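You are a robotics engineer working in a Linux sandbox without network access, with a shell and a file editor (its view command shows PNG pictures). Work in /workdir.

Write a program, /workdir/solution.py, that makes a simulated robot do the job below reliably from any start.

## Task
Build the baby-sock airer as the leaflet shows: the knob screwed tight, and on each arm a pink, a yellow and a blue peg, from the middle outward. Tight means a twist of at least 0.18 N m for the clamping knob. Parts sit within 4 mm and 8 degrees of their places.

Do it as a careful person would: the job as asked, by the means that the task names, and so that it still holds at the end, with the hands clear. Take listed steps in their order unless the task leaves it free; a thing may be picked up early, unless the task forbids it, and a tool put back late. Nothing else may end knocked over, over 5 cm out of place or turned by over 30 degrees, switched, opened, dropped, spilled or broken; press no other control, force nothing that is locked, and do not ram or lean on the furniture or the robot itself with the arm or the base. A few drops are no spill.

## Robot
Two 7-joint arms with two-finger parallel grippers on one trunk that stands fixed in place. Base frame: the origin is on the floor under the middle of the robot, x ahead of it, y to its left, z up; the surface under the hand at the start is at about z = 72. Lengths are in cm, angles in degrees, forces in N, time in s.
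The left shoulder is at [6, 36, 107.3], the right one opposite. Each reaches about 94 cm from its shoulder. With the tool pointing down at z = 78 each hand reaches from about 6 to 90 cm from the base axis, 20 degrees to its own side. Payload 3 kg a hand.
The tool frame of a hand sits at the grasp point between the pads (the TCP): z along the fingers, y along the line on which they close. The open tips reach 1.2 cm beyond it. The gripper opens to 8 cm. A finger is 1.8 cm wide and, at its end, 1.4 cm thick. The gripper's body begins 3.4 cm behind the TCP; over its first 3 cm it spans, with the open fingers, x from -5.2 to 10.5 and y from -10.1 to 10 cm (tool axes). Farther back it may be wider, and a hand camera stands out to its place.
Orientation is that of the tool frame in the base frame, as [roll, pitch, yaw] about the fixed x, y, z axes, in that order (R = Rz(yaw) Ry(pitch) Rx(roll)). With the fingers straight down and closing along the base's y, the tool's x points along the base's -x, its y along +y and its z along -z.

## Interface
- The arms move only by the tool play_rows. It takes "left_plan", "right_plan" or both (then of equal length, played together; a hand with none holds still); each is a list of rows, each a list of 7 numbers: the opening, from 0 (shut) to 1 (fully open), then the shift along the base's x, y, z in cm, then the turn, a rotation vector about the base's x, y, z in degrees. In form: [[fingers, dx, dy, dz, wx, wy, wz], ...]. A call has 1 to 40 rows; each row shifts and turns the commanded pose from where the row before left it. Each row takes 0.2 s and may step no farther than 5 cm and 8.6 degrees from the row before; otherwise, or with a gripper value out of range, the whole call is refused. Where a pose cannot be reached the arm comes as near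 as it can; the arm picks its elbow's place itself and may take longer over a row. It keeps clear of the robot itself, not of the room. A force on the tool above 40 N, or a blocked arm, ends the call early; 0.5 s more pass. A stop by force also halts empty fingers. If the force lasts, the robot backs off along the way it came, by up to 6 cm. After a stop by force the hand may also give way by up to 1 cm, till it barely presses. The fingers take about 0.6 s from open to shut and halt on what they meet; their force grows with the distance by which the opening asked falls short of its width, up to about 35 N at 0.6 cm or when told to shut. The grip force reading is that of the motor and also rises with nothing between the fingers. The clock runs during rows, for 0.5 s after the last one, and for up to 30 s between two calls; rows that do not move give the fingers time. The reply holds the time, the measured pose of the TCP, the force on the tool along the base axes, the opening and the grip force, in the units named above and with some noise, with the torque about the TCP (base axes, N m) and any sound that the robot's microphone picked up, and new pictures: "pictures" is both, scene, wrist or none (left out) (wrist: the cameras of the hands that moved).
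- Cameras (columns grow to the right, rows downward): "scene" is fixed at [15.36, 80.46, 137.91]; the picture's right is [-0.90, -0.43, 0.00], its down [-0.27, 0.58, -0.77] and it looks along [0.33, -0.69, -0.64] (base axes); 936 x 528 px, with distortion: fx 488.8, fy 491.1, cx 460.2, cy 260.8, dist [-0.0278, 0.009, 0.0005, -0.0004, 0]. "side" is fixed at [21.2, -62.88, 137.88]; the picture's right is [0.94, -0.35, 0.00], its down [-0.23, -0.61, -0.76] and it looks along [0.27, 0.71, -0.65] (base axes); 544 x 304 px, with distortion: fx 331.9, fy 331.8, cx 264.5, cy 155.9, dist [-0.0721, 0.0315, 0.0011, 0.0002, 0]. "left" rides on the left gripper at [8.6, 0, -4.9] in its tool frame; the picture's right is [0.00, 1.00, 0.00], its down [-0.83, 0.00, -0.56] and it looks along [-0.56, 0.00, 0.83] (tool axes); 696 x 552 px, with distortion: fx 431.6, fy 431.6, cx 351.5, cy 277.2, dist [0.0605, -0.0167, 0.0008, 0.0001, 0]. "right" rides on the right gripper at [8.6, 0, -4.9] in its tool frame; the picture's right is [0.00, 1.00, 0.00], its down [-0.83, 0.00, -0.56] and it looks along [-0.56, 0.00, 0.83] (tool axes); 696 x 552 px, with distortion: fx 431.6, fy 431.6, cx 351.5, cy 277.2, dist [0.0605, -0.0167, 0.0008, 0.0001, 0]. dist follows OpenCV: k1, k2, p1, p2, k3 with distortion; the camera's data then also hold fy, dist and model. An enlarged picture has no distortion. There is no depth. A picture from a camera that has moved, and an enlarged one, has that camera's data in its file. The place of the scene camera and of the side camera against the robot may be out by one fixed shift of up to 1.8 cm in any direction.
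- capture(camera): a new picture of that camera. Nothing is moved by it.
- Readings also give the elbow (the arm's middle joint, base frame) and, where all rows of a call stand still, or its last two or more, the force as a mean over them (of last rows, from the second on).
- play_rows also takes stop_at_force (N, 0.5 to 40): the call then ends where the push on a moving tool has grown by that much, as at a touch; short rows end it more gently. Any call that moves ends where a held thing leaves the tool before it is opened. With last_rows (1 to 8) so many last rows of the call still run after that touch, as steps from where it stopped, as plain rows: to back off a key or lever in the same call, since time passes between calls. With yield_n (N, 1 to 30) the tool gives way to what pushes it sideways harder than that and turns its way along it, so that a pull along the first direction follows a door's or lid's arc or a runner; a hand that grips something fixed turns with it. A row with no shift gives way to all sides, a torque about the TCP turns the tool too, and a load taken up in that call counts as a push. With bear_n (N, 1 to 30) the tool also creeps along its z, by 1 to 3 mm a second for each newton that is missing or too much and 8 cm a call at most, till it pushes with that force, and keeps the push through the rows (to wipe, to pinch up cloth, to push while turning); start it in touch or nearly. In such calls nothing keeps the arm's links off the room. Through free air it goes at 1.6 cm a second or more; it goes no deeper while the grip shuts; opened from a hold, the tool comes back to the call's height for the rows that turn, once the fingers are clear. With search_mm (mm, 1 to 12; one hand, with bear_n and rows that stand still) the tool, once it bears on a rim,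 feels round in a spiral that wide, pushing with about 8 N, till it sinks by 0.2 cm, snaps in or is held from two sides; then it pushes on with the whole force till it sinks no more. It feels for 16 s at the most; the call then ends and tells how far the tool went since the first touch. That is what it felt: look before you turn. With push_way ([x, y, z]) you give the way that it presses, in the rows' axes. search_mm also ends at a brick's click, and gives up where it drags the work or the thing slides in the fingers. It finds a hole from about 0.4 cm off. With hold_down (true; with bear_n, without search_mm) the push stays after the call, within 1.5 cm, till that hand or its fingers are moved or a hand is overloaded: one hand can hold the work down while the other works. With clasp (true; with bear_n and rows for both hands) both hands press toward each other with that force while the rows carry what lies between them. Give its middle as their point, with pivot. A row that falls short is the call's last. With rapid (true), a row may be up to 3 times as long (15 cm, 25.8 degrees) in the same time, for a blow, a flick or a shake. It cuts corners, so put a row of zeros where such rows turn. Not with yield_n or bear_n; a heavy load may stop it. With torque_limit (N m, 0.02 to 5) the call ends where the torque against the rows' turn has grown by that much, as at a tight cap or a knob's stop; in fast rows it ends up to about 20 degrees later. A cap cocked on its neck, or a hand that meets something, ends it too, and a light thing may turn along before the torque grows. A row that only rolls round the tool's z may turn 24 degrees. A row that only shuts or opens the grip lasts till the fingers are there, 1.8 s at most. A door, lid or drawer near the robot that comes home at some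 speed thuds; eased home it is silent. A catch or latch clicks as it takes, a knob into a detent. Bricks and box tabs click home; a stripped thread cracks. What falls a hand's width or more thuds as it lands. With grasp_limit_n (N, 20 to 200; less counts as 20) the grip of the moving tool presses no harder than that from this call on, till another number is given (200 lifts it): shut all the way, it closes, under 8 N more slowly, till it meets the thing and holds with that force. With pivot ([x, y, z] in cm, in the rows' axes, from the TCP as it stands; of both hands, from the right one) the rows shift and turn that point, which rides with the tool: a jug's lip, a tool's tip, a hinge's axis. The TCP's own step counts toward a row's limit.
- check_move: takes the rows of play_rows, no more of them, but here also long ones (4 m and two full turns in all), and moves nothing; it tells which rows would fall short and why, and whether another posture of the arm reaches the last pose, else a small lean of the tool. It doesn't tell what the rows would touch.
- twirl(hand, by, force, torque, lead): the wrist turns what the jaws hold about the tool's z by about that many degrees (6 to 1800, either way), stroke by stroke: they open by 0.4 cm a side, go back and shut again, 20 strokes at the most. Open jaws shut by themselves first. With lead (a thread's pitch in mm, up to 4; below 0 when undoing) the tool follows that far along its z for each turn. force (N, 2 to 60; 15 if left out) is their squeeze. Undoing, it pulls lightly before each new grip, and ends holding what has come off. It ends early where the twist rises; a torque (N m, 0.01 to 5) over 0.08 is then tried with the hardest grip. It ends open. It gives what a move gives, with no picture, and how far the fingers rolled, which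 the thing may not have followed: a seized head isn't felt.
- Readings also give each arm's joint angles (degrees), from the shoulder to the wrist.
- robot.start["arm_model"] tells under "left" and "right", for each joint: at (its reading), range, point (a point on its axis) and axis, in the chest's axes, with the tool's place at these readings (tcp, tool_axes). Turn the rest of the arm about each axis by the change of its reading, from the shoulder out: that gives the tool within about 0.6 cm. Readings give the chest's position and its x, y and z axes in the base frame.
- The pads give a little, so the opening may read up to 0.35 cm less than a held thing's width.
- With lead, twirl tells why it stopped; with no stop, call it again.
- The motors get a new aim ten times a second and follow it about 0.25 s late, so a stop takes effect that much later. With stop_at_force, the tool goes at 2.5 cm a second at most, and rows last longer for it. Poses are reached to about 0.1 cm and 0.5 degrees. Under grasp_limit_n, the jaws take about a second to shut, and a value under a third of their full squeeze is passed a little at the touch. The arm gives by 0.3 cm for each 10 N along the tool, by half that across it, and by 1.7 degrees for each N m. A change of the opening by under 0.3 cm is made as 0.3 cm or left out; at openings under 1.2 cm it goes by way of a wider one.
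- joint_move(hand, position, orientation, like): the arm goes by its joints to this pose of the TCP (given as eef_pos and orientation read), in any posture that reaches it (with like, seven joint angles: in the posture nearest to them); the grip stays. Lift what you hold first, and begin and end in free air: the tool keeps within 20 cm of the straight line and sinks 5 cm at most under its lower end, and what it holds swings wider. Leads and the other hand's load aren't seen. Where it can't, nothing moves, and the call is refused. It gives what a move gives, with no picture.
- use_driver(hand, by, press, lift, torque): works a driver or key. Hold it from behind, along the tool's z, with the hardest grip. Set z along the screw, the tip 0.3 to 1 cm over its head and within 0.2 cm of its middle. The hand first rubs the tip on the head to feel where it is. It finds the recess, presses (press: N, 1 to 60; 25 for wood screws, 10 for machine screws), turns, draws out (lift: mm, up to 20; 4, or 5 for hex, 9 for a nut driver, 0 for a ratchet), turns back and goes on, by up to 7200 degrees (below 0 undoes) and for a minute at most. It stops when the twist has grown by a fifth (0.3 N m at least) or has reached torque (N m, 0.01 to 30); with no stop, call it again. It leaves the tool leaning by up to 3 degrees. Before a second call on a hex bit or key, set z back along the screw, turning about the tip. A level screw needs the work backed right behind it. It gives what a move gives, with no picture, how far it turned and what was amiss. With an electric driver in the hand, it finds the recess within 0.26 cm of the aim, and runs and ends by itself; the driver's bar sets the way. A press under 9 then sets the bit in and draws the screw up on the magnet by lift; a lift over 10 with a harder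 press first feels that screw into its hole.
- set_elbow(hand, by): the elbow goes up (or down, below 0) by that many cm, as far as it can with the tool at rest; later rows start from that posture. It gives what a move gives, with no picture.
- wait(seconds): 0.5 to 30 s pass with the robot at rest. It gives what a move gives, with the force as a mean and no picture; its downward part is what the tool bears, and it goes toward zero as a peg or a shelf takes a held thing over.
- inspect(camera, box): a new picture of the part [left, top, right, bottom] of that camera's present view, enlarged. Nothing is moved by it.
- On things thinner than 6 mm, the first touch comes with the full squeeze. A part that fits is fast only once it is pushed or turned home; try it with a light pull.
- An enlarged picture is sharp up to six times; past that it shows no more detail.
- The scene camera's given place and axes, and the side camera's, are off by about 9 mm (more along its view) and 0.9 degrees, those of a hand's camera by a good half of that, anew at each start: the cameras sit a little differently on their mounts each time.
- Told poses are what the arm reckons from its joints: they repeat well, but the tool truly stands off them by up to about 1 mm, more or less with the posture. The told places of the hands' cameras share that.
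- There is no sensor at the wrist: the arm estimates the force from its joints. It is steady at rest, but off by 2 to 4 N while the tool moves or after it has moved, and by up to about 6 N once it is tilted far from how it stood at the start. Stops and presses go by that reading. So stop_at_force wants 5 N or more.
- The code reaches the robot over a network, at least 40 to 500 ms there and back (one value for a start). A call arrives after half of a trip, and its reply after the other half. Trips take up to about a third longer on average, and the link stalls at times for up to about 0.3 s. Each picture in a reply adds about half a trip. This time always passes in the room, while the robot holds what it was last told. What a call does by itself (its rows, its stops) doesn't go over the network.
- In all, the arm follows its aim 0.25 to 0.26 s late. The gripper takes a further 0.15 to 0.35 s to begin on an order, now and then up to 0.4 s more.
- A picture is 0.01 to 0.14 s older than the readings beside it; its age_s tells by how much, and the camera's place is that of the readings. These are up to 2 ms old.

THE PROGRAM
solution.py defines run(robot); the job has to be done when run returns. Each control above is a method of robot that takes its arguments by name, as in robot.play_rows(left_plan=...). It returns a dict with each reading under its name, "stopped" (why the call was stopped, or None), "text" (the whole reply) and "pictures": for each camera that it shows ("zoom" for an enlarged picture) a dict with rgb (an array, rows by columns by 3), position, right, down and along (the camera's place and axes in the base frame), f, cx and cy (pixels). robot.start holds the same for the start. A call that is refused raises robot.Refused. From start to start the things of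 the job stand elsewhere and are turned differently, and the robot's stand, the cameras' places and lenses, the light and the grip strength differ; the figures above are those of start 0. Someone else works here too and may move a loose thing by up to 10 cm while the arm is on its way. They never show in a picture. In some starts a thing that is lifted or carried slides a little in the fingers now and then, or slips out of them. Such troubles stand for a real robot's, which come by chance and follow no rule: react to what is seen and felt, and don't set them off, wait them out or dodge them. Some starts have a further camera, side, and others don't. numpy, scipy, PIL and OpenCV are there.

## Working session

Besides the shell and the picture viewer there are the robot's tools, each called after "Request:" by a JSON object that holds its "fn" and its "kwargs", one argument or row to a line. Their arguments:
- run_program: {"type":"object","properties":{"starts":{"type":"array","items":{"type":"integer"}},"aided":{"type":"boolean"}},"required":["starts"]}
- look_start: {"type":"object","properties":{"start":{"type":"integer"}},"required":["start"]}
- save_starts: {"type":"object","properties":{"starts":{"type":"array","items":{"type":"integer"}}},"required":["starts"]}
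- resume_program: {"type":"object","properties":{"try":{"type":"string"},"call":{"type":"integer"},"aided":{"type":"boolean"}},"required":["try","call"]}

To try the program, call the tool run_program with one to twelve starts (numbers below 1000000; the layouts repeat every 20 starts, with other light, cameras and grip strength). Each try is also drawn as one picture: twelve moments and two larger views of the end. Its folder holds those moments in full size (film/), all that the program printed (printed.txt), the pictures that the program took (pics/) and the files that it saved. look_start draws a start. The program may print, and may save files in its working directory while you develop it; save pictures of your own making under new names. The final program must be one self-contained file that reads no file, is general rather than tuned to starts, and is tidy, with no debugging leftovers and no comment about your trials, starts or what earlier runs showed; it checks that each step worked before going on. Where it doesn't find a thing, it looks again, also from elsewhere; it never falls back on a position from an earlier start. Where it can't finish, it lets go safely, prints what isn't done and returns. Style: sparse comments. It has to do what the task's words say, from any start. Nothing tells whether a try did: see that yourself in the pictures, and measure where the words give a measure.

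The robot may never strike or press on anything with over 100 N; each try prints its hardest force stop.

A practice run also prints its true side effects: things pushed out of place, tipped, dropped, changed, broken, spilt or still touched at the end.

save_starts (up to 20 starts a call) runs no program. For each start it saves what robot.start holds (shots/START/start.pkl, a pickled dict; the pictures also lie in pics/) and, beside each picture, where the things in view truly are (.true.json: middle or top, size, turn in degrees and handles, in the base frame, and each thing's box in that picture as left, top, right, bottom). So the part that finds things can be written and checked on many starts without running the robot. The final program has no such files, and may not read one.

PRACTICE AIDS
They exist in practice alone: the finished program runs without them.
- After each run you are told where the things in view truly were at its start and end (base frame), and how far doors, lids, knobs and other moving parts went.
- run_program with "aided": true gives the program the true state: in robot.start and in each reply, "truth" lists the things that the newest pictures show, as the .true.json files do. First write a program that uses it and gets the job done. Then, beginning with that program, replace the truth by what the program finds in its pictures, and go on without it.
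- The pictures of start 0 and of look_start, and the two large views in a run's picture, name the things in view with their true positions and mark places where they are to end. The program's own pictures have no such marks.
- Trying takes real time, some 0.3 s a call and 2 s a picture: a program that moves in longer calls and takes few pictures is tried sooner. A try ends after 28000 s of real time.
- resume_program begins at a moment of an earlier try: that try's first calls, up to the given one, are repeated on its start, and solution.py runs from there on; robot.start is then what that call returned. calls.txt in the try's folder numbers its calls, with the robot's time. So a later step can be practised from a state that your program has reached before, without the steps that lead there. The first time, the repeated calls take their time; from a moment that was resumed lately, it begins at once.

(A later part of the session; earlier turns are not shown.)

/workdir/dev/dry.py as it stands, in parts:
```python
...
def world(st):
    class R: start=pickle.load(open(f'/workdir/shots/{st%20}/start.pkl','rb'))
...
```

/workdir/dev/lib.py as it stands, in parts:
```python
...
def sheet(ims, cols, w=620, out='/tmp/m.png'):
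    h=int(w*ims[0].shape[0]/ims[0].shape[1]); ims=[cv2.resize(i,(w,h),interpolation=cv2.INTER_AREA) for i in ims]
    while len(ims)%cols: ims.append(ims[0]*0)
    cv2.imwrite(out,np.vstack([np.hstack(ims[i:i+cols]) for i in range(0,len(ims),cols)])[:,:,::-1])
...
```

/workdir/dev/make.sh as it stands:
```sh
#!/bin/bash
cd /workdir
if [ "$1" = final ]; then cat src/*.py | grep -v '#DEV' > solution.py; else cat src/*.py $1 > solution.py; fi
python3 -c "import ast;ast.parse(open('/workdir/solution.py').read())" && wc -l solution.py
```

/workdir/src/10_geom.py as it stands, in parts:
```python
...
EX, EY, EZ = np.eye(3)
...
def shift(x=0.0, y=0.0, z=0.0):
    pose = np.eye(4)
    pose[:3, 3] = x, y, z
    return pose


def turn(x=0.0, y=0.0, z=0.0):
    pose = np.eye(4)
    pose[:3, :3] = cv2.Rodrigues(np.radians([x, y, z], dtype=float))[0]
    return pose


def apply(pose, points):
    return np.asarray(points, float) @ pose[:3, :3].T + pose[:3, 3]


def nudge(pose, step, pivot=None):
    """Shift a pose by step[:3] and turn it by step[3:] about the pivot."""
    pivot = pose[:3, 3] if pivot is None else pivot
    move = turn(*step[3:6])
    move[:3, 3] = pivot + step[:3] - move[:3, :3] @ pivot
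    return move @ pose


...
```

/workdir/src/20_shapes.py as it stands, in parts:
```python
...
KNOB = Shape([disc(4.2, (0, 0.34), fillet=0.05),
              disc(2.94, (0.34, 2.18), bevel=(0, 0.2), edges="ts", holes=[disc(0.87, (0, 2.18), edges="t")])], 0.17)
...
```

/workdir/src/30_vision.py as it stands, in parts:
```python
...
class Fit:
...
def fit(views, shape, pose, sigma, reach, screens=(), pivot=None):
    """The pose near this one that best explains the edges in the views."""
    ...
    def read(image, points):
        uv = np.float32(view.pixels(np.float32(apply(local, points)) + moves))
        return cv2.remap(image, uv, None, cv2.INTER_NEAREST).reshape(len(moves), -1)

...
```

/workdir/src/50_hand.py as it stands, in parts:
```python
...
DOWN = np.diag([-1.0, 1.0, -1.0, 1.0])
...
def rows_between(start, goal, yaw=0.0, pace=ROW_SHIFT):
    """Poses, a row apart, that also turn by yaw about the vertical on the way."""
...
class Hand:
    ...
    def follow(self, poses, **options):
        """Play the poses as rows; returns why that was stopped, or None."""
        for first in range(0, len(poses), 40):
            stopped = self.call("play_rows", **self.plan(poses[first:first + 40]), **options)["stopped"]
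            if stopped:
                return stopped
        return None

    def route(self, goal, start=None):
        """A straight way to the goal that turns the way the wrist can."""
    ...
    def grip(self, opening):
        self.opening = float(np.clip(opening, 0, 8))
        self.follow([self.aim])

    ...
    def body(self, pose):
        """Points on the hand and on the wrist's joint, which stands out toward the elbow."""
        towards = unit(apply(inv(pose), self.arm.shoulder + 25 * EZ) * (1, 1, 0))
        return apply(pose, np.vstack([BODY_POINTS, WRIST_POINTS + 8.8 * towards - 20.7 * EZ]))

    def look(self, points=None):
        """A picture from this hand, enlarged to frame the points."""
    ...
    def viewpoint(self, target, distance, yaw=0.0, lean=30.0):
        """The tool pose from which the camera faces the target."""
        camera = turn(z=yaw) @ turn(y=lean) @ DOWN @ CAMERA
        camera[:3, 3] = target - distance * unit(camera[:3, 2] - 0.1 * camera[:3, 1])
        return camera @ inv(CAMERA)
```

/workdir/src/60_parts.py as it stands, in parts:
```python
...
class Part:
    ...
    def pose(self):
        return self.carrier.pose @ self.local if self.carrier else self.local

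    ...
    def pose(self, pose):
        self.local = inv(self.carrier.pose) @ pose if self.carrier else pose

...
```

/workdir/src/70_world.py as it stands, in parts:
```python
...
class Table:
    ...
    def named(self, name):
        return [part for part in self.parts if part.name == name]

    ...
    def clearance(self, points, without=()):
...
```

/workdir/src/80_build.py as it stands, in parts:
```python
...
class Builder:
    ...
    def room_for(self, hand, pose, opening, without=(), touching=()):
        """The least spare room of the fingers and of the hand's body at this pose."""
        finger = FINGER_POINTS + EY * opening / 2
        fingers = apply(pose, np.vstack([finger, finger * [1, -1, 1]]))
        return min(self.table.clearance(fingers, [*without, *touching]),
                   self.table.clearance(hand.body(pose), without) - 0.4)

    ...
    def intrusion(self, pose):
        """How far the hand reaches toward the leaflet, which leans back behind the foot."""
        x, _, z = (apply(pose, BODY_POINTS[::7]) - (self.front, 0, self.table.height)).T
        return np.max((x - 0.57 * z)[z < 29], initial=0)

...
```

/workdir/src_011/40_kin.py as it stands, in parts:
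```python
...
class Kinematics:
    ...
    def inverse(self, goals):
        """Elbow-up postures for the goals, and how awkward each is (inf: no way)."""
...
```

```bash
cd /workdir && cat > dev/x_pry.py <<'E'

def run(robot):
    b = Builder(robot)
    h = b.left
    h.mount = nudge(np.eye(4), np.array([-0.23, -0.13, 0.03, -0.04, -0.53, -0.31]))
    robot.start["pictures"] = robot.capture(camera="left")["pictures"]
    knob = shift(66.32, 18.72, 72.8)
    grasp = knob @ shift(z=1.35) @ DOWN @ shift(z=-0.55)
    h.opening = 4.3
    h.follow(rows_between(h.aim, shift(z=14) @ grasp) + rows_between(shift(z=14) @ grasp, shift(z=4) @ grasp))
    h.look()
    h.follow(rows_between(h.aim, grasp, pace=0.5), stop_at_force=8)
    h.grip(0)
    print("held", h.pose[:3, 3], h.force, h.torque, h.width)
    pivot = np.array([66.32, 18.72 + 2.1, 72.8])
    start = h.aim
    for a in (5, 10, 15, 20, 25, 30):
        s = h.follow([nudge(start, np.r_[0, 0, -0.3 * min(a / 10, 1), -a, 0, 0], pivot)] * 2)
        print(a, h.pose[:3, 3], h.force, h.torque, h.width, s)
        if a in (10, 20, 30): h.look()
    h.follow([shift(z=z) @ h.aim for z in (0.3, 0.8, 1.3, 1.8)])
    print("lift", h.pose[:3, 3], h.force, h.torque, h.width)
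    h.look()
    robot.capture(camera="scene")
E
dev/make.sh dev/x_pry.py
```

```text
1912 solution.py
```

Request:
{"fn": "resume_program", "kwargs": {
  "try": "012_start44",
  "call": 22
}}

```text
start 44: the program ran to its end; ended at 94 s after 17 calls; force stops 0; side effects: none; picture: runs/014_start44/film.png
truly, at the start (base frame, cm): weighted airer foot middle [59.2, 5.7, 74.3], turned -177.0 degrees; drip dish middle [63.0, 35.0, 73.4], turned -90.0 degrees; square mast middle [49.1, 23.0, 80.8], turned -90.0 degrees; square hub middle [49.5, 30.5, 73.6], turned 53.0 degrees; airer arm middle [62.2, -22.6, 74.4], turned 1.0 degrees; pink hanging peg middle [45.1, -29.8, 76.4], turned -89.0 degrees; yellow hanging peg middle [50.6, -25.7, 76.4], turned -89.0 degrees; blue hanging peg middle [45.0, -21.8, 76.4], turned -89.0 degrees; airer arm middle [62.2, -28.6, 74.4], turned 1.0 degrees; pink hanging peg middle [45.2, -41.8, 76.4], turned -89.0 degrees; yellow hanging peg middle [50.7, -37.7, 76.4], turned -89.0 degrees; blue hanging peg middle [45.1, -33.8, 76.4], turned -89.0 degrees; airer arm middle [62.3, -34.6, 74.4], turned 1.0 degrees; pink hanging peg middle [50.7, -29.7, 76.4], turned -89.0 degrees; yellow hanging peg middle [45.0, -25.8, 76.4], turned -89.0 degrees; blue hanging peg middle [50.6, -21.7, 76.4], turned -89.0 degrees
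truly, at the end (base frame, cm): weighted airer foot middle [59.2, 5.7, 74.3], turned -177.0 degrees; drip dish middle [59.3, 5.8, 74.5], turned -131.0 degrees; square mast middle [49.2, 23.0, 80.8], turned -91.0 degrees; square hub middle [49.6, 31.2, 73.6], turned 53.0 degrees; airer arm middle [62.2, -22.6, 74.4], turned 1.0 degrees; pink hanging peg middle [45.1, -29.8, 76.4], turned -89.0 degrees; yellow hanging peg middle [50.6, -25.7, 76.4], turned -89.0 degrees; blue hanging peg middle [45.0, -21.8, 76.4], turned -89.0 degrees; airer arm middle [62.2, -28.6, 74.4], turned 1.0 degrees; pink hanging peg middle [45.2, -41.8, 76.4], turned -89.0 degrees; yellow hanging peg middle [50.7, -37.7, 76.4], turned -89.0 degrees; blue hanging peg middle [45.1, -33.8, 76.4], turned -89.0 degrees; airer arm middle [62.3, -34.6, 74.4], turned 1.0 degrees; pink hanging peg middle [50.7, -29.7, 76.4], turned -89.0 degrees; yellow hanging peg middle [45.0, -25.8, 76.4], turned -89.0 degrees; blue hanging peg middle [50.6, -21.7, 76.4], turned -89.0 degrees
held [66.36 18.71 74.83] [-0.8  0.2  0.2] [-0.11  0.01  0.14] 2.94
5 [66.31 18.86 74.85] [ 0.5 -0.7 -0.1] [0.26 0.02 0.06] 2.94 None
10 [66.35 19.   74.79] [ 1.  -1.7 -0.3] [0.04 0.02 0.08] 2.98 None
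15 [66.3  19.31 75.06] [-0.1 -0.2 -2.4] [ 0.09 -0.07 -0.05] 3.07 None
20 [66.26 19.43 75.12] [-0.1  0.3 -2.5] [ 0.12  0.05 -0.1 ] 3.16 None
25 [66.36 19.67 75.27] [-0.3 -0.3 -1.7] [ 0.21 -0.15  0.06] 3.22 None
30 [66.51 20.33 76.01] [-0.7  0.3  1.7] [ 0.04 -0.11  0.03] 0.0 stopped in row 2 (left hand): the held thing left the tool; the commanded pose is now the measured one
lift [66.49 20.32 77.66] [ 0.  -1.1 -0.1] [-0.09 -0.13  0.03] 0.0
```

```bash
cd /workdir && ls runs/014_start44/pics/*.png; python3 - <<'E'
exec(open('/workdir/dev/lib.py').read())
fs=sorted(glob.glob('/workdir/runs/014_start44/pics/*left.png'))[-5:]
sheet([cv2.imread(f)[:,:,::-1] for f in fs],3,500)
E
```

```text
runs/014_start44/pics/028_left.png
runs/014_start44/pics/029_left.png
runs/014_start44/pics/032_left.png
runs/014_start44/pics/038_left.png
runs/014_start44/pics/041_left.png
runs/014_start44/pics/045_left.png
runs/014_start44/pics/047_left.png
runs/014_start44/pics/048_scene.png
```

View /tmp/m.png

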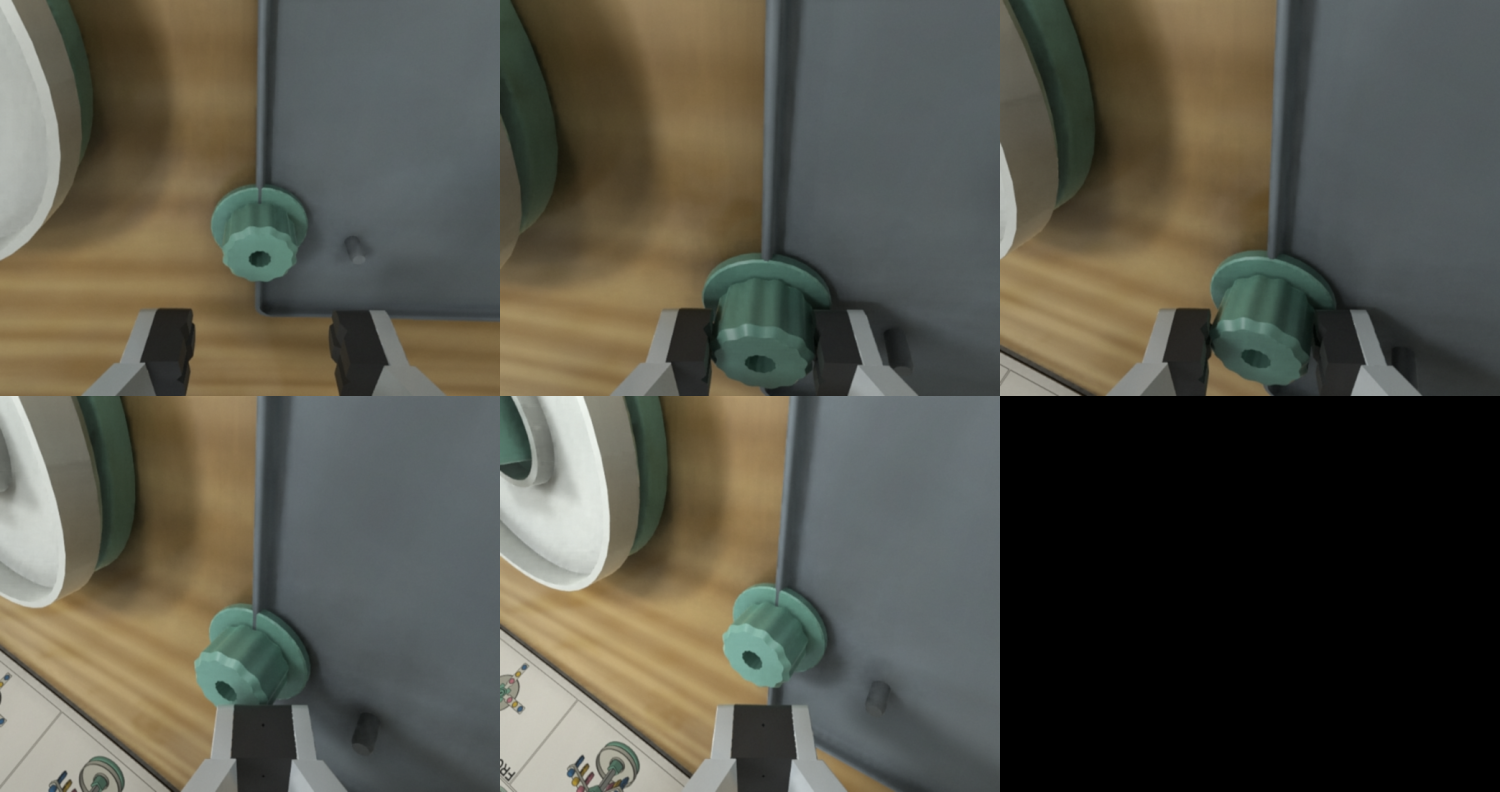

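```bash
cd /workdir && cat > dev/x_pry.py <<'E'

def run(robot):
    b = Builder(robot)
    h = b.left
    h.mount = nudge(np.eye(4), np.array([-0.23, -0.13, 0.03, -0.04, -0.53, -0.31]))
    robot.start["pictures"] = robot.capture(camera="left")["pictures"]
    knob = shift(66.32, 18.72, 72.7)
    frame = apply(knob, KNOB.corners)
    h.opening = 7.8
    grasp = shift(y=1.5) @ knob @ shift(z=1.7) @ DOWN
    side = h.viewpoint(apply(knob, EZ), 17, 0, -25)
    h.follow(rows_between(h.aim, shift(z=14) @ grasp) + rows_between(shift(z=14) @ grasp, shift(z=4) @ grasp))
    h.look(frame)
    h.follow(rows_between(h.aim, grasp, pace=0.5), stop_at_force=8)
    h.look(frame)
    h.grip(0)
    print("held", h.pose[:3, 3], h.force, h.torque, h.width)
    h.look(frame)
    h.follow([h.aim] * 15)
    print("held", h.pose[:3, 3], h.force, h.torque, h.width)
    h.look(frame)
    h.grip(7.8)
    h.follow([shift(z=z) @ h.aim for z in (0.3, 0.8, 1.3, 4, 4)])
    h.look(frame)
E
dev/make.sh dev/x_pry.py
```

```text
1912 solution.py
```

Request:
{"fn": "resume_program", "kwargs": {
  "try": "012_start44",
  "call": 22
}}

```text
start 44: the program ran to its end; ended at 92 s after 12 calls; force stops 0; side effects: none; picture: runs/015_start44/film.png
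truly, at the start (base frame, cm): weighted airer foot middle [59.2, 5.7, 74.3], turned -177.0 degrees; drip dish middle [63.0, 35.0, 73.4], turned -90.0 degrees; square mast middle [49.1, 23.0, 80.8], turned -90.0 degrees; square hub middle [49.5, 30.5, 73.6], turned 53.0 degrees; airer arm middle [62.2, -22.6, 74.4], turned 1.0 degrees; pink hanging peg middle [45.1, -29.8, 76.4], turned -89.0 degrees; yellow hanging peg middle [50.6, -25.7, 76.4], turned -89.0 degrees; blue hanging peg middle [45.0, -21.8, 76.4], turned -89.0 degrees; airer arm middle [62.2, -28.6, 74.4], turned 1.0 degrees; pink hanging peg middle [45.2, -41.8, 76.4], turned -89.0 degrees; yellow hanging peg middle [50.7, -37.7, 76.4], turned -89.0 degrees; blue hanging peg middle [45.1, -33.8, 76.4], turned -89.0 degrees; airer arm middle [62.3, -34.6, 74.4], turned 1.0 degrees; pink hanging peg middle [50.7, -29.7, 76.4], turned -89.0 degrees; yellow hanging peg middle [45.0, -25.8, 76.4], turned -89.0 degrees; blue hanging peg middle [50.6, -21.7, 76.4], turned -89.0 degrees
truly, at the end (base frame, cm): weighted airer foot middle [59.2, 5.7, 74.3], turned -177.0 degrees; drip dish middle [59.3, 5.8, 74.5], turned -131.0 degrees; square mast middle [49.1, 24.0, 80.8], turned -89.0 degrees; square hub middle [49.4, 31.5, 73.6], turned 54.0 degrees; airer arm middle [62.2, -22.6, 74.4], turned 1.0 degrees; pink hanging peg middle [45.1, -29.8, 76.4], turned -89.0 degrees; yellow hanging peg middle [50.6, -25.7, 76.4], turned -89.0 degrees; blue hanging peg middle [45.0, -21.8, 76.4], turned -89.0 degrees; airer arm middle [62.2, -28.6, 74.4], turned 1.0 degrees; pink hanging peg middle [45.2, -41.8, 76.4], turned -89.0 degrees; yellow hanging peg middle [50.7, -37.7, 76.4], turned -89.0 degrees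; blue hanging peg middle [45.1, -33.8, 76.4], turned -89.0 degrees; airer arm middle [62.3, -34.6, 74.4], turned 1.0 degrees; pink hanging peg middle [50.7, -29.7, 76.4], turned -89.0 degrees; yellow hanging peg middle [45.0, -25.8, 76.4], turned -89.0 degrees; blue hanging peg middle [50.6, -21.7, 76.4], turned -89.0 degrees
held [66.29 19.94 74.47] [ 0.2 -2.7  0.4] [-0.1   0.06  0.14] 2.94
held [66.29 19.95 74.47] [-0.2 -2.5  0.5] [-0.08  0.05  0.21] 2.94
```

```bash
cd /workdir && cat > dev/last.py <<'E'
exec(open('/workdir/dev/lib.py').read())
d=sorted(glob.glob('/workdir/runs/*'))[-1]
fs=sorted(glob.glob(d+'/pics/*.png'),key=lambda g:int(g.split('/')[-1].split('_')[0]))[-int(sys.argv[1]):]
print(fs)
sheet([cv2.imread(f)[:,:,::-1] for f in fs],3,460)
E
python3 dev/last.py 5
```

```text
['/workdir/runs/015_start44/pics/032_zoom.png', '/workdir/runs/015_start44/pics/035_zoom.png', '/workdir/runs/015_start44/pics/037_zoom.png', '/workdir/runs/015_start44/pics/040_zoom.png', '/workdir/runs/015_start44/pics/043_zoom.png']
```

View /tmp/m.png

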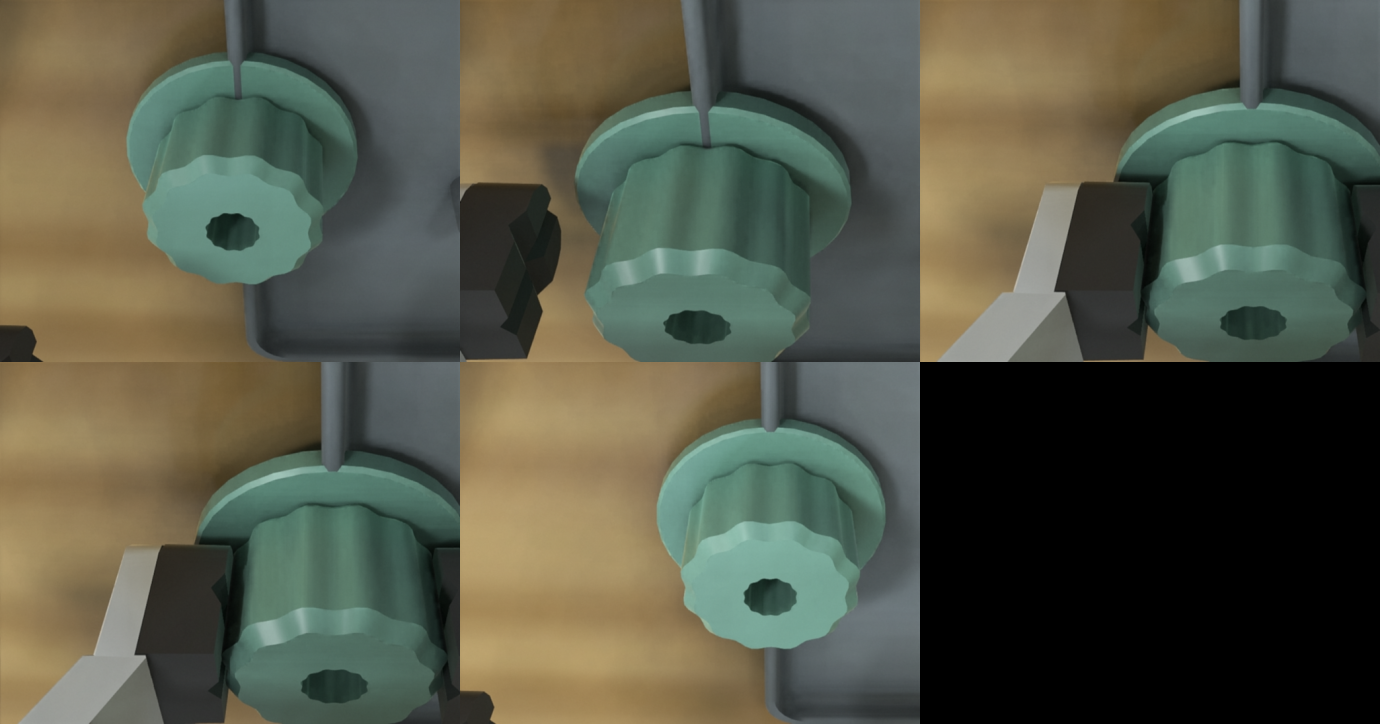

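```bash
cd /workdir && cat dev/dry.py; sed -n 126,131p runs/012_start44/log.txt | cut -c1-200
```

```text
exec(open('/workdir/dev/lib.py').read())
def world(st):
    class R: start=pickle.load(open(f'/workdir/shots/{st%20}/start.pkl','rb'))
    b=Builder(R); t=b.table; T=truth(st)
    for n in ('foot','dish','mast','hub'):
        t.parts+=[Part(KINDS[n],p) for s,p in T if s is KINDS[n].shape]
    arms=[p for s,p in T if s is ARM]; pegs=np.array([p[:3,3] for s,p in T if s is PEG]); yaw=yaw_of(arms[0])
    loc=apply(turn(z=-yaw),pegs); al=apply(turn(z=-yaw),np.array([p[:3,3] for p in arms]))
    best=min(((sum(min(abs(y-c-s) for s in range(-10,11,4)) for y in loc[:,1])+sum(min(abs(y-c-s) for s in (-9,-3,3,9)) for y in al[:,1]),c) for c in loc[:,1].max()-np.arange(-10,11,4)))[1]
    rack=turn(z=yaw)@shift((loc[:,0].min()+loc[:,0].max())/2,best,72); t.rack=rack
    for y in (-9,-3,3,9): t.parts.append(Part(KINDS['arm'],turn(z=yaw)@shift(al[0,0],best+y,74.9)))
    for i,s in enumerate(RACK_SLOTS): t.parts.append(Part(KINDS[list(SLOTS)[i%3]+' peg'],rack@shift(*s,RACK_TOP)@turn(z=90)))
    d,m,h=[t.named(n)[0].middle for n in ('dish','mast','hub')]
    t.parts.append(Part(KINDS['knob'],shift(*(t.named('mast')[0].pose@shift(0,18.4))[:2,3],72.5)))
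    t.tray=t.named('mast')[0].pose@turn(z=90)@shift(8.8,8.57,-0.5)
    for h in b.hands: h.wood=np.zeros(3)
    b.busy=b.left; b.front=t.named('foot')[0].middle[0]+15
    return b
def fake(b):
    b.survey=lambda:0
    def take(o):
        h,p,g,w=o[1:5]; b.busy=h
        h.aim=h.pose=p.pose@g; h.joints=h.arm.inverse(h.pose)[0][0]; p.attach(h); h.holds=p; h.width=w; h.opening=0
    def insert(h,j):
        h.pose=h.aim=j.goal(3)@inv(h.holds.local); h.joints=h.arm.inverse(h.pose)[0][0]
    def release(h,j):
        p=h.holds; p.attach(j.support); p.local=j.seat; h.holds=None
    b.take=take; b.insert=insert; b.release=b.screw=release; b.make_way=b.park=b.find_airer=b.look_over=lambda *a:1
if __name__=='__main__':
  for st in map(int,sys.argv[1:]):
    b=world(st); out=[]; fake(b); T0=time.time()
    log=lambda *a: out.append(f'{a[1][:1]}{a[2][0].upper()}{a[3]:.0f}'+(f's{a[-1]}' if a[-1] else '')+('t' if a[-3]<1.3 else '')+(f'x{a[-5][0]:.0f}' if a[1]=='arm' and abs(a[-5][0]-5.35)>.6 else '')) if a[0]=='choose' else 0
    try: b.build()
    except (Setback,Impasse) as e: out.append(str(e))
    print(st,round(time.time()-T0),' '.join(out),flush=True)
def plan_view(b,extra=(),out='/tmp/m.png'):
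    im=np.full((620,1100,3),255,np.uint8); f=lambda p:(int(550-p[1]*7),int(640-p[0]*7))
    for s,p in b.table.solids():
        for q in apply(p,s.points): cv2.circle(im,f(q),1,(0,0,0) if q[2]<84 else (255,0,0),-1)
    for pts in extra:
        for q in pts: cv2.circle(im,f(q),1,(0,0,255),-1)
    cv2.imwrite(out,im)
[45 112]     . play_ l 1 [59.22  5.93 87.76] F [ 0.9 -0.3 -0.4] w 6.85 q [ 17  26  13 114  -8  40 -53]  
[46 113]     . play_ l 4 [59.23  5.94 94.81] F [ 0.1  0.1 -0.1] w 6.85 q [ 15  19  15 113  -6  48 -54]  
[47 113]   fit 47 hub share 1.00 of 278 moved [ 0.02 -0.03 -0.05  0.3   0.04 -0.03] at [59.28  5.81 86.82]
[47 113]   seated [ 0.02 -0.02 -0.05  0.3   0.02 -0.03] 1.0
[47 113] ===== arm
[47 113] choose arm right 3.31 lean 12 12 yaw -180 site [5.45 0.   1.04] spare 1.3 short 0
```

```bash
cd /workdir && cat > /tmp/p.py <<'E'
exec(open('/workdir/dev/dry.py').read().split("if __name__")[0])
from scipy.spatial import cKDTree
b=world(4); t=b.table
foot=t.named('foot')[0]; t.named('dish')[0].pose=foot.pose@shift(z=1.6); t.named('mast')[0].pose=foot.pose@shift(z=1.6); t.named('hub')[0].pose=foot.pose@shift(z=13.67)
k=t.named('knob')[0]; k.pose=shift(66.32,18.72,72.7)
print(t.tray)
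L=[];R=[]
for yaw in range(-180,180,30):
  for lean in (-32,-22,-12,0,12,22,32):
    p=k.pose@shift(z=1.35)@turn(z=yaw)@turn(y=lean)@DOWN@shift(z=-.55)
    c=b.left.arm.inverse(p)[1][0]
    if np.isfinite(c) and b.room_for(b.left,p,4.3,touching=[k])>0.1 and not b.intrusion(p): L.append((yaw,lean,c,cKDTree(b.left.body(p))))
for x in (50,53,56,59,62):
 for y in (21,24):
  for yaw in range(-180,180,30):
   for lean in (-45,-30,-15,0,15,30,45):
    p=shift(x,y,74.2)@turn(z=yaw)@turn(y=lean)@DOWN
    c=b.right.arm.inverse(p)[1][0]
    if np.isfinite(c) and t.clearance(b.right.body(p))>1: R.append((x,y,yaw,lean,c,b.right.body(p)))
print(len(L),len(R))
out=[]
for l in L:
  for r in R:
    d=l[3].query(r[5][::5])[0].min()
    out.append((r[0],round(d,1),l[:3],r[:5]))
for x in (50,53,56,59,62):
  for o in sorted([o for o in out if o[0]==x],key=lambda o:-o[1])[:3]: print(o)
  for o in sorted([o for o in out if o[0]==x and o[2][1]==0],key=lambda o:-o[1])[:1]: print(o)
E
python3 /tmp/p.py
```

```text
[[ 1.    0.    0.   57.9 ]
 [ 0.    1.    0.   31.57]
 [ 0.    0.    1.   72.  ]
 [ 0.    0.    0.    1.  ]]
39 184
(50, np.float64(8.4), (30, 32, np.float64(0.0)), (50, 24, 0, -15, np.float64(0.0)))
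(50, np.float64(7.8), (30, 22, np.float64(0.0)), (50, 24, 0, -15, np.float64(0.0)))
(50, np.float64(7.3), (30, 32, np.float64(0.0)), (50, 21, -150, 30, np.float64(0.0)))
(50, np.float64(4.0), (150, 0, np.float64(0.8405791691591716)), (50, 21, 150, 30, np.float64(0.0)))
(53, np.float64(5.9), (30, 32, np.float64(0.0)), (53, 24, 0, -15, np.float64(0.0)))
(53, np.float64(5.0), (150, -12, np.float64(0.6822027015638014)), (53, 24, -180, 30, np.float64(0.0)))
(53, np.float64(4.9), (30, 22, np.float64(0.0)), (53, 24, 0, -15, np.float64(0.0)))
(53, np.float64(2.9), (150, 0, np.float64(0.8405791691591716)), (53, 24, -180, 30, np.float64(0.0)))
(56, np.float64(2.9), (30, 32, np.float64(0.0)), (56, 24, 0, -15, np.float64(0.45578720137741524)))
(56, np.float64(2.9), (30, 32, np.float64(0.0)), (56, 24, 150, 30, np.float64(2.0647752921522398)))
(56, np.float64(2.6), (150, -12, np.float64(0.6822027015638014)), (56, 24, -180, 30, np.float64(0.0)))
(56, np.float64(0.7), (-150, 0, np.float64(0.0)), (56, 21, 30, -15, np.float64(0.0)))
(59, np.float64(2.1), (0, 32, np.float64(0.03170379143430182)), (59, 24, -180, 30, np.float64(0.5786653755096358)))
(59, np.float64(1.0), (0, 22, np.float64(0.0)), (59, 24, -180, 30, np.float64(0.5786653755096358)))
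(59, np.float64(0.9), (-30, 32, np.float64(0.08092160945105263)), (59, 24, -180, 15, np.float64(1.5964447803516484)))
(59, np.float64(0.4), (-60, 0, np.float64(0.0)), (59, 21, 150, 30, np.float64(1.5171898152906285)))
(62, np.float64(0.7), (-30, 32, np.float64(0.08092160945105263)), (62, 24, -180, 30, np.float64(1.6430109847618646)))
(62, np.float64(0.5), (0, 32, np.float64(0.03170379143430182)), (62, 24, -180, 30, np.float64(1.6430109847618646)))
(62, np.float64(0.4), (0, 32, np.float64(0.03170379143430182)), (62, 24, -150, 15, np.float64(2.0855806987927927)))
(62, np.float64(0.3), (-90, 0, np.float64(0.0)), (62, 24, -180, 30, np.float64(1.6430109847618646)))
```

```bash
cd /workdir && cat > dev/x_pry.py <<'E'

def run(robot):
    b = Builder(robot)
    h, r = b.left, b.right
    h.mount = nudge(np.eye(4), np.array([-0.23, -0.13, 0.03, -0.04, -0.53, -0.31]))
    robot.start["pictures"] = robot.capture(camera="left")["pictures"]
    knob = shift(66.32, 18.72, 72.7)
    frame = apply(knob, KNOB.corners * 1.6)
    def say(s): print(s, h.pose[:3, 3], h.force, h.torque, h.width, 'R', r.pose[:3, 3], r.force)
    h.opening = 4.3
    grasp = knob @ shift(z=1.35) @ turn(z=30) @ turn(y=22) @ DOWN @ shift(z=-0.55)
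    h.follow(h.route(shift(z=22) @ grasp)); h.follow(rows_between(h.aim, shift(z=4) @ grasp))
    h.look(frame)
    h.follow(rows_between(h.aim, grasp, pace=0.5), stop_at_force=8)
    h.grip(0); say("held")
    press = shift(52.5, 24, 74.1) @ turn(y=-15) @ DOWN
    r.opening = 0
    print(r.follow(r.route(shift(-9, 0, 30) @ press))); print(r.follow(rows_between(r.aim, shift(-3, 0, 3) @ press) + [press] * 2)); say("over")
    print(r.follow([r.aim] * 8, bear_n=25, hold_down=True)); say("pressed")
    start = h.aim
    for z in (0.2, 0.4, 0.7, 1.0):
        print(h.follow([shift(z=z) @ start] * 2)); say(z)
    h.look(frame)
    for a in (8, 16, 8, 0, -8, -16, -8, 0):
        print(h.follow([nudge(start, np.r_[0, 0, 1.0, 0, 0, a], knob[:3, 3])] * 2)); say(a)
        if abs(a) == 16: h.look(frame)
    h.follow([shift(z=z) @ start for z in (1.3, 1.6, 2, 2)]); say("lift")
    h.look(frame)
    robot.capture(camera="scene")
E
dev/make.sh dev/x_pry.py
```

```text
1917 solution.py
```

Request:
{"fn": "resume_program", "kwargs": {
  "try": "012_start44",
  "call": 47
}}

```text
start 44: the program ran to its end; ended at 144 s after 27 calls; force stops 0; side effects: airer knob is still touched; picture: runs/016_start44/film.png
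truly, at the start (base frame, cm): weighted airer foot middle [59.2, 5.7, 74.3], turned -177.0 degrees; drip dish middle [63.0, 35.0, 73.4], turned -90.0 degrees; square mast middle [49.1, 23.0, 80.8], turned -90.0 degrees; square hub middle [49.5, 30.5, 73.6], turned 53.0 degrees; airer arm middle [62.2, -22.6, 74.4], turned 1.0 degrees; pink hanging peg middle [45.1, -29.8, 76.4], turned -89.0 degrees; yellow hanging peg middle [50.6, -25.7, 76.4], turned -89.0 degrees; blue hanging peg middle [45.0, -21.8, 76.4], turned -89.0 degrees; airer arm middle [62.2, -28.6, 74.4], turned 1.0 degrees; pink hanging peg middle [45.2, -41.8, 76.4], turned -89.0 degrees; yellow hanging peg middle [50.7, -37.7, 76.4], turned -89.0 degrees; blue hanging peg middle [45.1, -33.8, 76.4], turned -89.0 degrees; airer arm middle [62.3, -34.6, 74.4], turned 1.0 degrees; pink hanging peg middle [50.7, -29.7, 76.4], turned -89.0 degrees; yellow hanging peg middle [45.0, -25.8, 76.4], turned -89.0 degrees; blue hanging peg middle [50.6, -21.7, 76.4], turned -89.0 degrees
truly, at the end (base frame, cm): weighted airer foot middle [59.2, 5.7, 74.3], turned -177.0 degrees; drip dish middle [59.3, 5.8, 74.5], turned -131.0 degrees; square mast middle [59.2, 5.7, 81.9], turned -87.0 degrees; square hub middle [59.2, 5.7, 86.8], turned 3.0 degrees; airer arm middle [62.2, -22.6, 74.4], turned 1.0 degrees; pink hanging peg middle [45.1, -29.8, 76.4], turned -89.0 degrees; yellow hanging peg middle [50.6, -25.7, 76.4], turned -89.0 degrees; blue hanging peg middle [45.0, -21.8, 76.4], turned -89.0 degrees; airer arm middle [62.2, -28.6, 74.4], turned 1.0 degrees; pink hanging peg middle [45.2, -41.8, 76.4], turned -89.0 degrees; yellow hanging peg middle [50.7, -37.7, 76.4], turned -89.0 degrees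; blue hanging peg middle [45.1, -33.8, 76.4], turned -89.0 degrees; airer arm middle [62.3, -34.6, 74.4], turned 1.0 degrees; pink hanging peg middle [50.7, -29.7, 76.4], turned -89.0 degrees; yellow hanging peg middle [45.0, -25.8, 76.4], turned -89.0 degrees; blue hanging peg middle [50.6, -21.7, 76.4], turned -89.0 degrees
held [66.52 18.83 74.65] [ 1.2 -0.8 -0.7] [-0.06  0.15  0.16] 2.82 R [ 40.01 -49.94 107.97] [ 0.3  1.  -0.3]
None
None
over [66.48 18.82 74.66] [-0.2 -0.8 -0.3] [-0.08  0.12  0.  ] 2.82 R [ 43.14  15.04 104.19] [0.3 0.3 1.5]
None
pressed [66.49 18.82 74.66] [-0.1 -0.9 -0.4] [-0.08  0.1  -0.04] 2.82 R [44.22 15.02 99.89] [0.5 0.4 1.1]
None
0.2 [66.47 18.82 74.69] [ 1.5 -1.2 -2.6] [-0.1   0.18 -0.12] 2.82 R [44.56 15.01 98.52] [0.9 1.1 0.9]
None
0.4 [66.49 18.85 74.97] [ 0.8 -0.5 -3.6] [-0.24  0.15 -0.25] 2.82 R [44.54 15.04 98.47] [0.8 0.7 0.7]
None
0.7 [66.48 18.85 75.21] [ 1.2  0.  -3.7] [-0.26  0.13 -0.4 ] 2.82 R [44.54 15.04 98.47] [0.8 0.8 0.9]
None
1.0 [66.45 18.86 75.53] [ 1.9 -0.6 -3.7] [-0.21  0.11 -0.46] 2.82 R [44.54 15.04 98.46] [0.8 0.7 0.8]
None
8 [66.4  18.88 75.54] [ 0.5 -0.1 -3.3] [-0.18  0.03 -0.11] 2.82 R [44.54 15.03 98.47] [0.9 0.8 0.7]
None
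16 [66.43 18.9  75.58] [ 0.9  0.6 -3.2] [-0.15  0.   -0.1 ] 2.82 R [44.54 15.04 98.47] [0.7 0.7 0.7]
None
8 [66.43 18.91 75.59] [-0.1 -0.5 -2.5] [-0.06 -0.26  0.29] 2.73 R [44.54 15.04 98.47] [0.7 0.8 0.8]
None
0 [66.42 18.89 75.57] [-0.4 -1.7 -2.9] [-0.06 -0.15  0.27] 2.73 R [44.53 15.04 98.47] [0.9 0.9 0.7]
None
-8 [66.48 18.76 75.53] [ 0.  -1.  -1.8] [-0.23  0.04  0.26] 2.73 R [44.54 15.04 98.47] [0.8 0.9 0.7]
None
-16 [66.46 18.81 75.55] [ 0.2 -0.3 -1.6] [-0.1   0.1   0.26] 2.73 R [44.53 15.03 98.46] [0.9 0.9 0.7]
None
-8 [66.46 18.85 75.56] [ 1.7  0.6 -2.1] [-0.06  0.05 -0.13] 2.73 R [44.54 15.03 98.47] [1.  0.9 0.7]
None
0 [66.47 18.87 75.55] [ 1.9  0.4 -2.1] [-0.29 -0.1  -0.07] 2.73 R [44.54 15.05 98.47] [1.  1.  0.7]
lift [66.43 18.86 76.54] [ 1.  -0.2 -3.2] [-0.23 -0.07 -0.04] 2.73 R [44.54 15.04 98.47] [1.  0.8 0.8]
```

```bash
cd /workdir && python3 dev/last.py 6
```

```text
['/workdir/runs/016_start44/pics/066_zoom.png', '/workdir/runs/016_start44/pics/078_zoom.png', '/workdir/runs/016_start44/pics/081_zoom.png', '/workdir/runs/016_start44/pics/086_zoom.png', '/workdir/runs/016_start44/pics/091_zoom.png', '/workdir/runs/016_start44/pics/092_scene.png']
```

View /tmp/m.png

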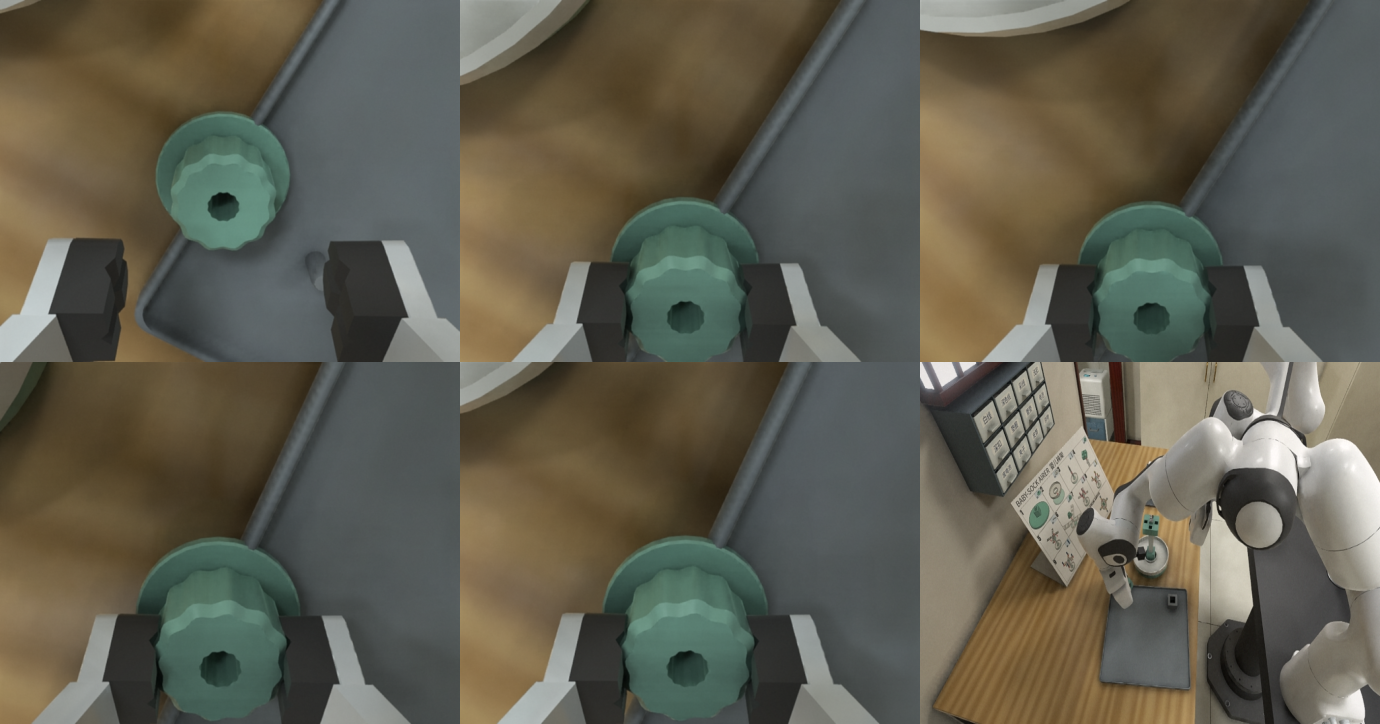

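```bash
cd /workdir && cat > /tmp/p.py <<'E'
exec(open('/workdir/dev/dry.py').read().split("if __name__")[0])
from scipy.spatial import cKDTree
b=world(4); t=b.table
foot=t.named('foot')[0]; t.named('dish')[0].pose=foot.pose@shift(z=1.6)
k=t.named('knob')[0]; k.pose=shift(66.32,18.72,72.7)
L=[];R=[]
for yaw in range(-180,180,30):
  for lean in (-32,-22,-12,0,12,22,32):
    p=k.pose@shift(z=1.35)@turn(z=yaw)@turn(y=lean)@DOWN@shift(z=-.55)
    c=b.right.arm.inverse(p)[1][0]
    if np.isfinite(c) and b.room_for(b.right,p,4.3,touching=[k])>0.1 and not b.intrusion(p): L.append((yaw,lean,round(float(c),1),cKDTree(b.right.body(p))))
for x in (64,):
 for y in (24,27,30,33,36):
  for yaw in range(-180,180,30):
   for lean in (-45,-30,-15,0,15,30,45):
    p=shift(x,y,74.2)@turn(z=yaw)@turn(y=lean)@DOWN
    c=b.left.arm.inverse(p)[1][0]
    if np.isfinite(c) and t.clearance(b.left.body(p))>1 and not b.intrusion(p): R.append((x,y,yaw,lean,round(float(c),1),b.left.body(p)))
print([l[:3] for l in L],len(R))
out=[]
for l in L:
  for r in R:
    d=l[3].query(r[5][::5])[0].min()
    out.append((r[1],round(float(d),1),l[:3],r[:5]))
for x in (24,27,30,33,36):
  for o in sorted([o for o in out if o[0]==x],key=lambda o:-o[1])[:3]: print(o)
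  for o in sorted([o for o in out if o[0]==x and o[2][1]==0],key=lambda o:-o[1])[:1]: print(o)
E
python3 /tmp/p.py
```

```text
[(-180, 12, 2.9), (-180, 22, 1.4), (-180, 32, 0.7), (-150, 12, 2.0), (-150, 22, 0.4), (0, -22, 1.4), (0, -12, 2.9), (30, -12, 2.0), (60, -12, 2.0)] 192
(24, 0.5, (60, -12, 2.0), (64, 24, 60, 45, 0.0))
(24, 0.4, (-180, 22, 1.4), (64, 24, 60, 45, 0.0))
(24, 0.4, (-150, 12, 2.0), (64, 24, 90, 45, 0.0))
(27, 1.4, (60, -12, 2.0), (64, 27, 120, 45, 0.0))
(27, 1.3, (60, -12, 2.0), (64, 27, -120, -15, 0.0))
(27, 1.0, (60, -12, 2.0), (64, 27, -90, -15, 0.0))
(30, 3.7, (60, -12, 2.0), (64, 30, -120, -15, 0.0))
(30, 3.5, (60, -12, 2.0), (64, 30, -90, -15, 0.0))
(30, 3.4, (60, -12, 2.0), (64, 30, 60, 45, 0.0))
(33, 6.2, (60, -12, 2.0), (64, 33, -120, -15, 0.0))
(33, 6.2, (60, -12, 2.0), (64, 33, 90, 45, 0.0))
(33, 6.1, (60, -12, 2.0), (64, 33, -90, -15, 0.0))
(36, 8.8, (60, -12, 2.0), (64, 36, -120, -15, 0.0))
(36, 8.8, (60, -12, 2.0), (64, 36, 90, 45, 0.0))
(36, 8.7, (60, -12, 2.0), (64, 36, -90, -15, 0.0))
```

```bash
cd /workdir && cat > dev/x_pry.py <<'E'

def run(robot):
    b = Builder(robot)
    r, h = b.left, b.right
    h.mount = nudge(np.eye(4), np.array([-0.25, 0.09, -0.01, -0.44, -0.18, -0.1]))
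    robot.start["pictures"] = robot.capture(camera="right")["pictures"]
    knob = shift(66.32, 18.72, 72.7)
    frame = apply(knob, KNOB.corners * 1.6)
    def say(s): print(s, h.pose[:3, 3], h.force, h.torque, h.width, 'R', r.pose[:3, 3], r.force)
    press = shift(64, 32, 74.1) @ turn(z=-90) @ turn(y=-15) @ DOWN
    r.opening = 0
    r.follow(rows_between(r.aim, shift(z=15) @ r.aim))
    print(r.follow(r.route(shift(0, 0, 23) @ press))); print(r.follow(rows_between(r.aim, shift(0, 0, 3) @ press) + [press] * 2)); say("over")
    h.opening = 4.3
    grasp = knob @ shift(z=1.35) @ turn(z=60) @ turn(y=-12) @ DOWN @ shift(z=-0.5)
    h.follow(h.route(shift(z=22) @ grasp)); h.follow(rows_between(h.aim, shift(z=4) @ grasp))
    v = h.look(frame)
    f = fit([v], KNOB, knob, (0.3, 0.3, 0.15, 0.7, 0.7, 0.1), 0.5); print(f.share, f.pose[:3, 3])
    grasp = shift(*(f.pose[:3, 3] - knob[:3, 3])) @ grasp; knob = f.pose
    h.follow(rows_between(h.aim, grasp, pace=0.5), stop_at_force=8)
    h.grip(0); say("held")
    print(r.follow([r.aim] * 8, bear_n=25, hold_down=True)); say("pressed")
    start = h.aim
    for z in (0.2, 0.4, 0.7, 1.0):
        print(h.follow([shift(z=z) @ start] * 2)); say(z)
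    h.look(frame)
    for a in (8, 16, 8, 0, -8, -16, -8, 0):
        print(h.follow([nudge(start, np.r_[0, 0, 1.0, 0, 0, a], knob[:3, 3])] * 2)); say(a)
        if abs(a) == 16: h.look(frame)
    h.follow([shift(z=z) @ start for z in (1.3, 1.6, 2, 2)]); say("lift")
    h.look(frame)
    robot.capture(camera="scene")
E
dev/make.sh dev/x_pry.py
```

```text
1920 solution.py
```

Request:
{"fn": "resume_program", "kwargs": {
  "try": "012_start44",
  "call": 22
}}

```text
start 44: the program crashed; ended at 88 s after 9 calls; force stops 0; side effects: none; picture: runs/017_start44/film.png
truly, at the start (base frame, cm): weighted airer foot middle [59.2, 5.7, 74.3], turned -177.0 degrees; drip dish middle [63.0, 35.0, 73.4], turned -90.0 degrees; square mast middle [49.1, 23.0, 80.8], turned -90.0 degrees; square hub middle [49.5, 30.5, 73.6], turned 53.0 degrees; airer arm middle [62.2, -22.6, 74.4], turned 1.0 degrees; pink hanging peg middle [45.1, -29.8, 76.4], turned -89.0 degrees; yellow hanging peg middle [50.6, -25.7, 76.4], turned -89.0 degrees; blue hanging peg middle [45.0, -21.8, 76.4], turned -89.0 degrees; airer arm middle [62.2, -28.6, 74.4], turned 1.0 degrees; pink hanging peg middle [45.2, -41.8, 76.4], turned -89.0 degrees; yellow hanging peg middle [50.7, -37.7, 76.4], turned -89.0 degrees; blue hanging peg middle [45.1, -33.8, 76.4], turned -89.0 degrees; airer arm middle [62.3, -34.6, 74.4], turned 1.0 degrees; pink hanging peg middle [50.7, -29.7, 76.4], turned -89.0 degrees; yellow hanging peg middle [45.0, -25.8, 76.4], turned -89.0 degrees; blue hanging peg middle [50.6, -21.7, 76.4], turned -89.0 degrees
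truly, at the end (base frame, cm): weighted airer foot middle [59.2, 5.7, 74.3], turned -177.0 degrees; drip dish middle [59.3, 5.8, 74.5], turned -131.0 degrees; square mast middle [49.1, 23.0, 80.8], turned -90.0 degrees; square hub middle [49.5, 30.5, 73.6], turned 53.0 degrees; airer arm middle [62.2, -22.6, 74.4], turned 1.0 degrees; pink hanging peg middle [45.1, -29.8, 76.4], turned -89.0 degrees; yellow hanging peg middle [50.6, -25.7, 76.4], turned -89.0 degrees; blue hanging peg middle [45.0, -21.8, 76.4], turned -89.0 degrees; airer arm middle [62.2, -28.6, 74.4], turned 1.0 degrees; pink hanging peg middle [45.2, -41.8, 76.4], turned -89.0 degrees; yellow hanging peg middle [50.7, -37.7, 76.4], turned -89.0 degrees; blue hanging peg middle [45.1, -33.8, 76.4], turned -89.0 degrees; airer arm middle [62.3, -34.6, 74.4], turned 1.0 degrees; pink hanging peg middle [50.7, -29.7, 76.4], turned -89.0 degrees; yellow hanging peg middle [45.0, -25.8, 76.4], turned -89.0 degrees; blue hanging peg middle [50.6, -21.7, 76.4], turned -89.0 degrees
None
None
over [ 40.   -49.93 107.96] [-0.8  0.5  0.6] [-0.04 -0.06 -0.13] 6.97 R [63.98 32.01 74.14] [ 0.5 -0.9  0.4]
0.8018433179723502 [66.22 18.86 72.79]
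Traceback (most recent call last):
  File "solution.py", line 727, in call
    reply = getattr(self.robot, control)(**arguments)
Refused: row 1 steps farther than a row can; nothing moved

The above exception was the direct cause of the following exception:

Traceback (most recent call last):
  File "solution.py", line 1908, in run
    h.follow(rows_between(h.aim, grasp, pace=0.5), stop_at_force=8)
    ~~~~~~~~^^^^^^^^^^^^^^^^^^^^^^^^^^^^^^^^^^^^^^^^^^^^^^^^^^^^^^^
  File "solution.py", line 748, in follow
    stopped = self.call("play_rows", **self.plan(poses[first:first + 40]), **options)["stopped"]
              ~~~~~~~~~^^^^^^^^^^^^^^^^^^^^^^^^^^^^^^^^^^^^^^^^^^^^^^^^^^^^^^^^^^^^^^
  File "solution.py", line 729, in call
    raise Setback(f"the robot refused a move ({refusal})") from refusal
<run_path>.Setback: the robot refused a move (row 1 steps farther than a row can; nothing moved)
```

```bash
cd /workdir && python3 dev/last.py 6
```

```text
['/workdir/runs/017_start44/pics/029_left.png', '/workdir/runs/017_start44/pics/030_right.png', '/workdir/runs/017_start44/pics/037_zoom.png']
```

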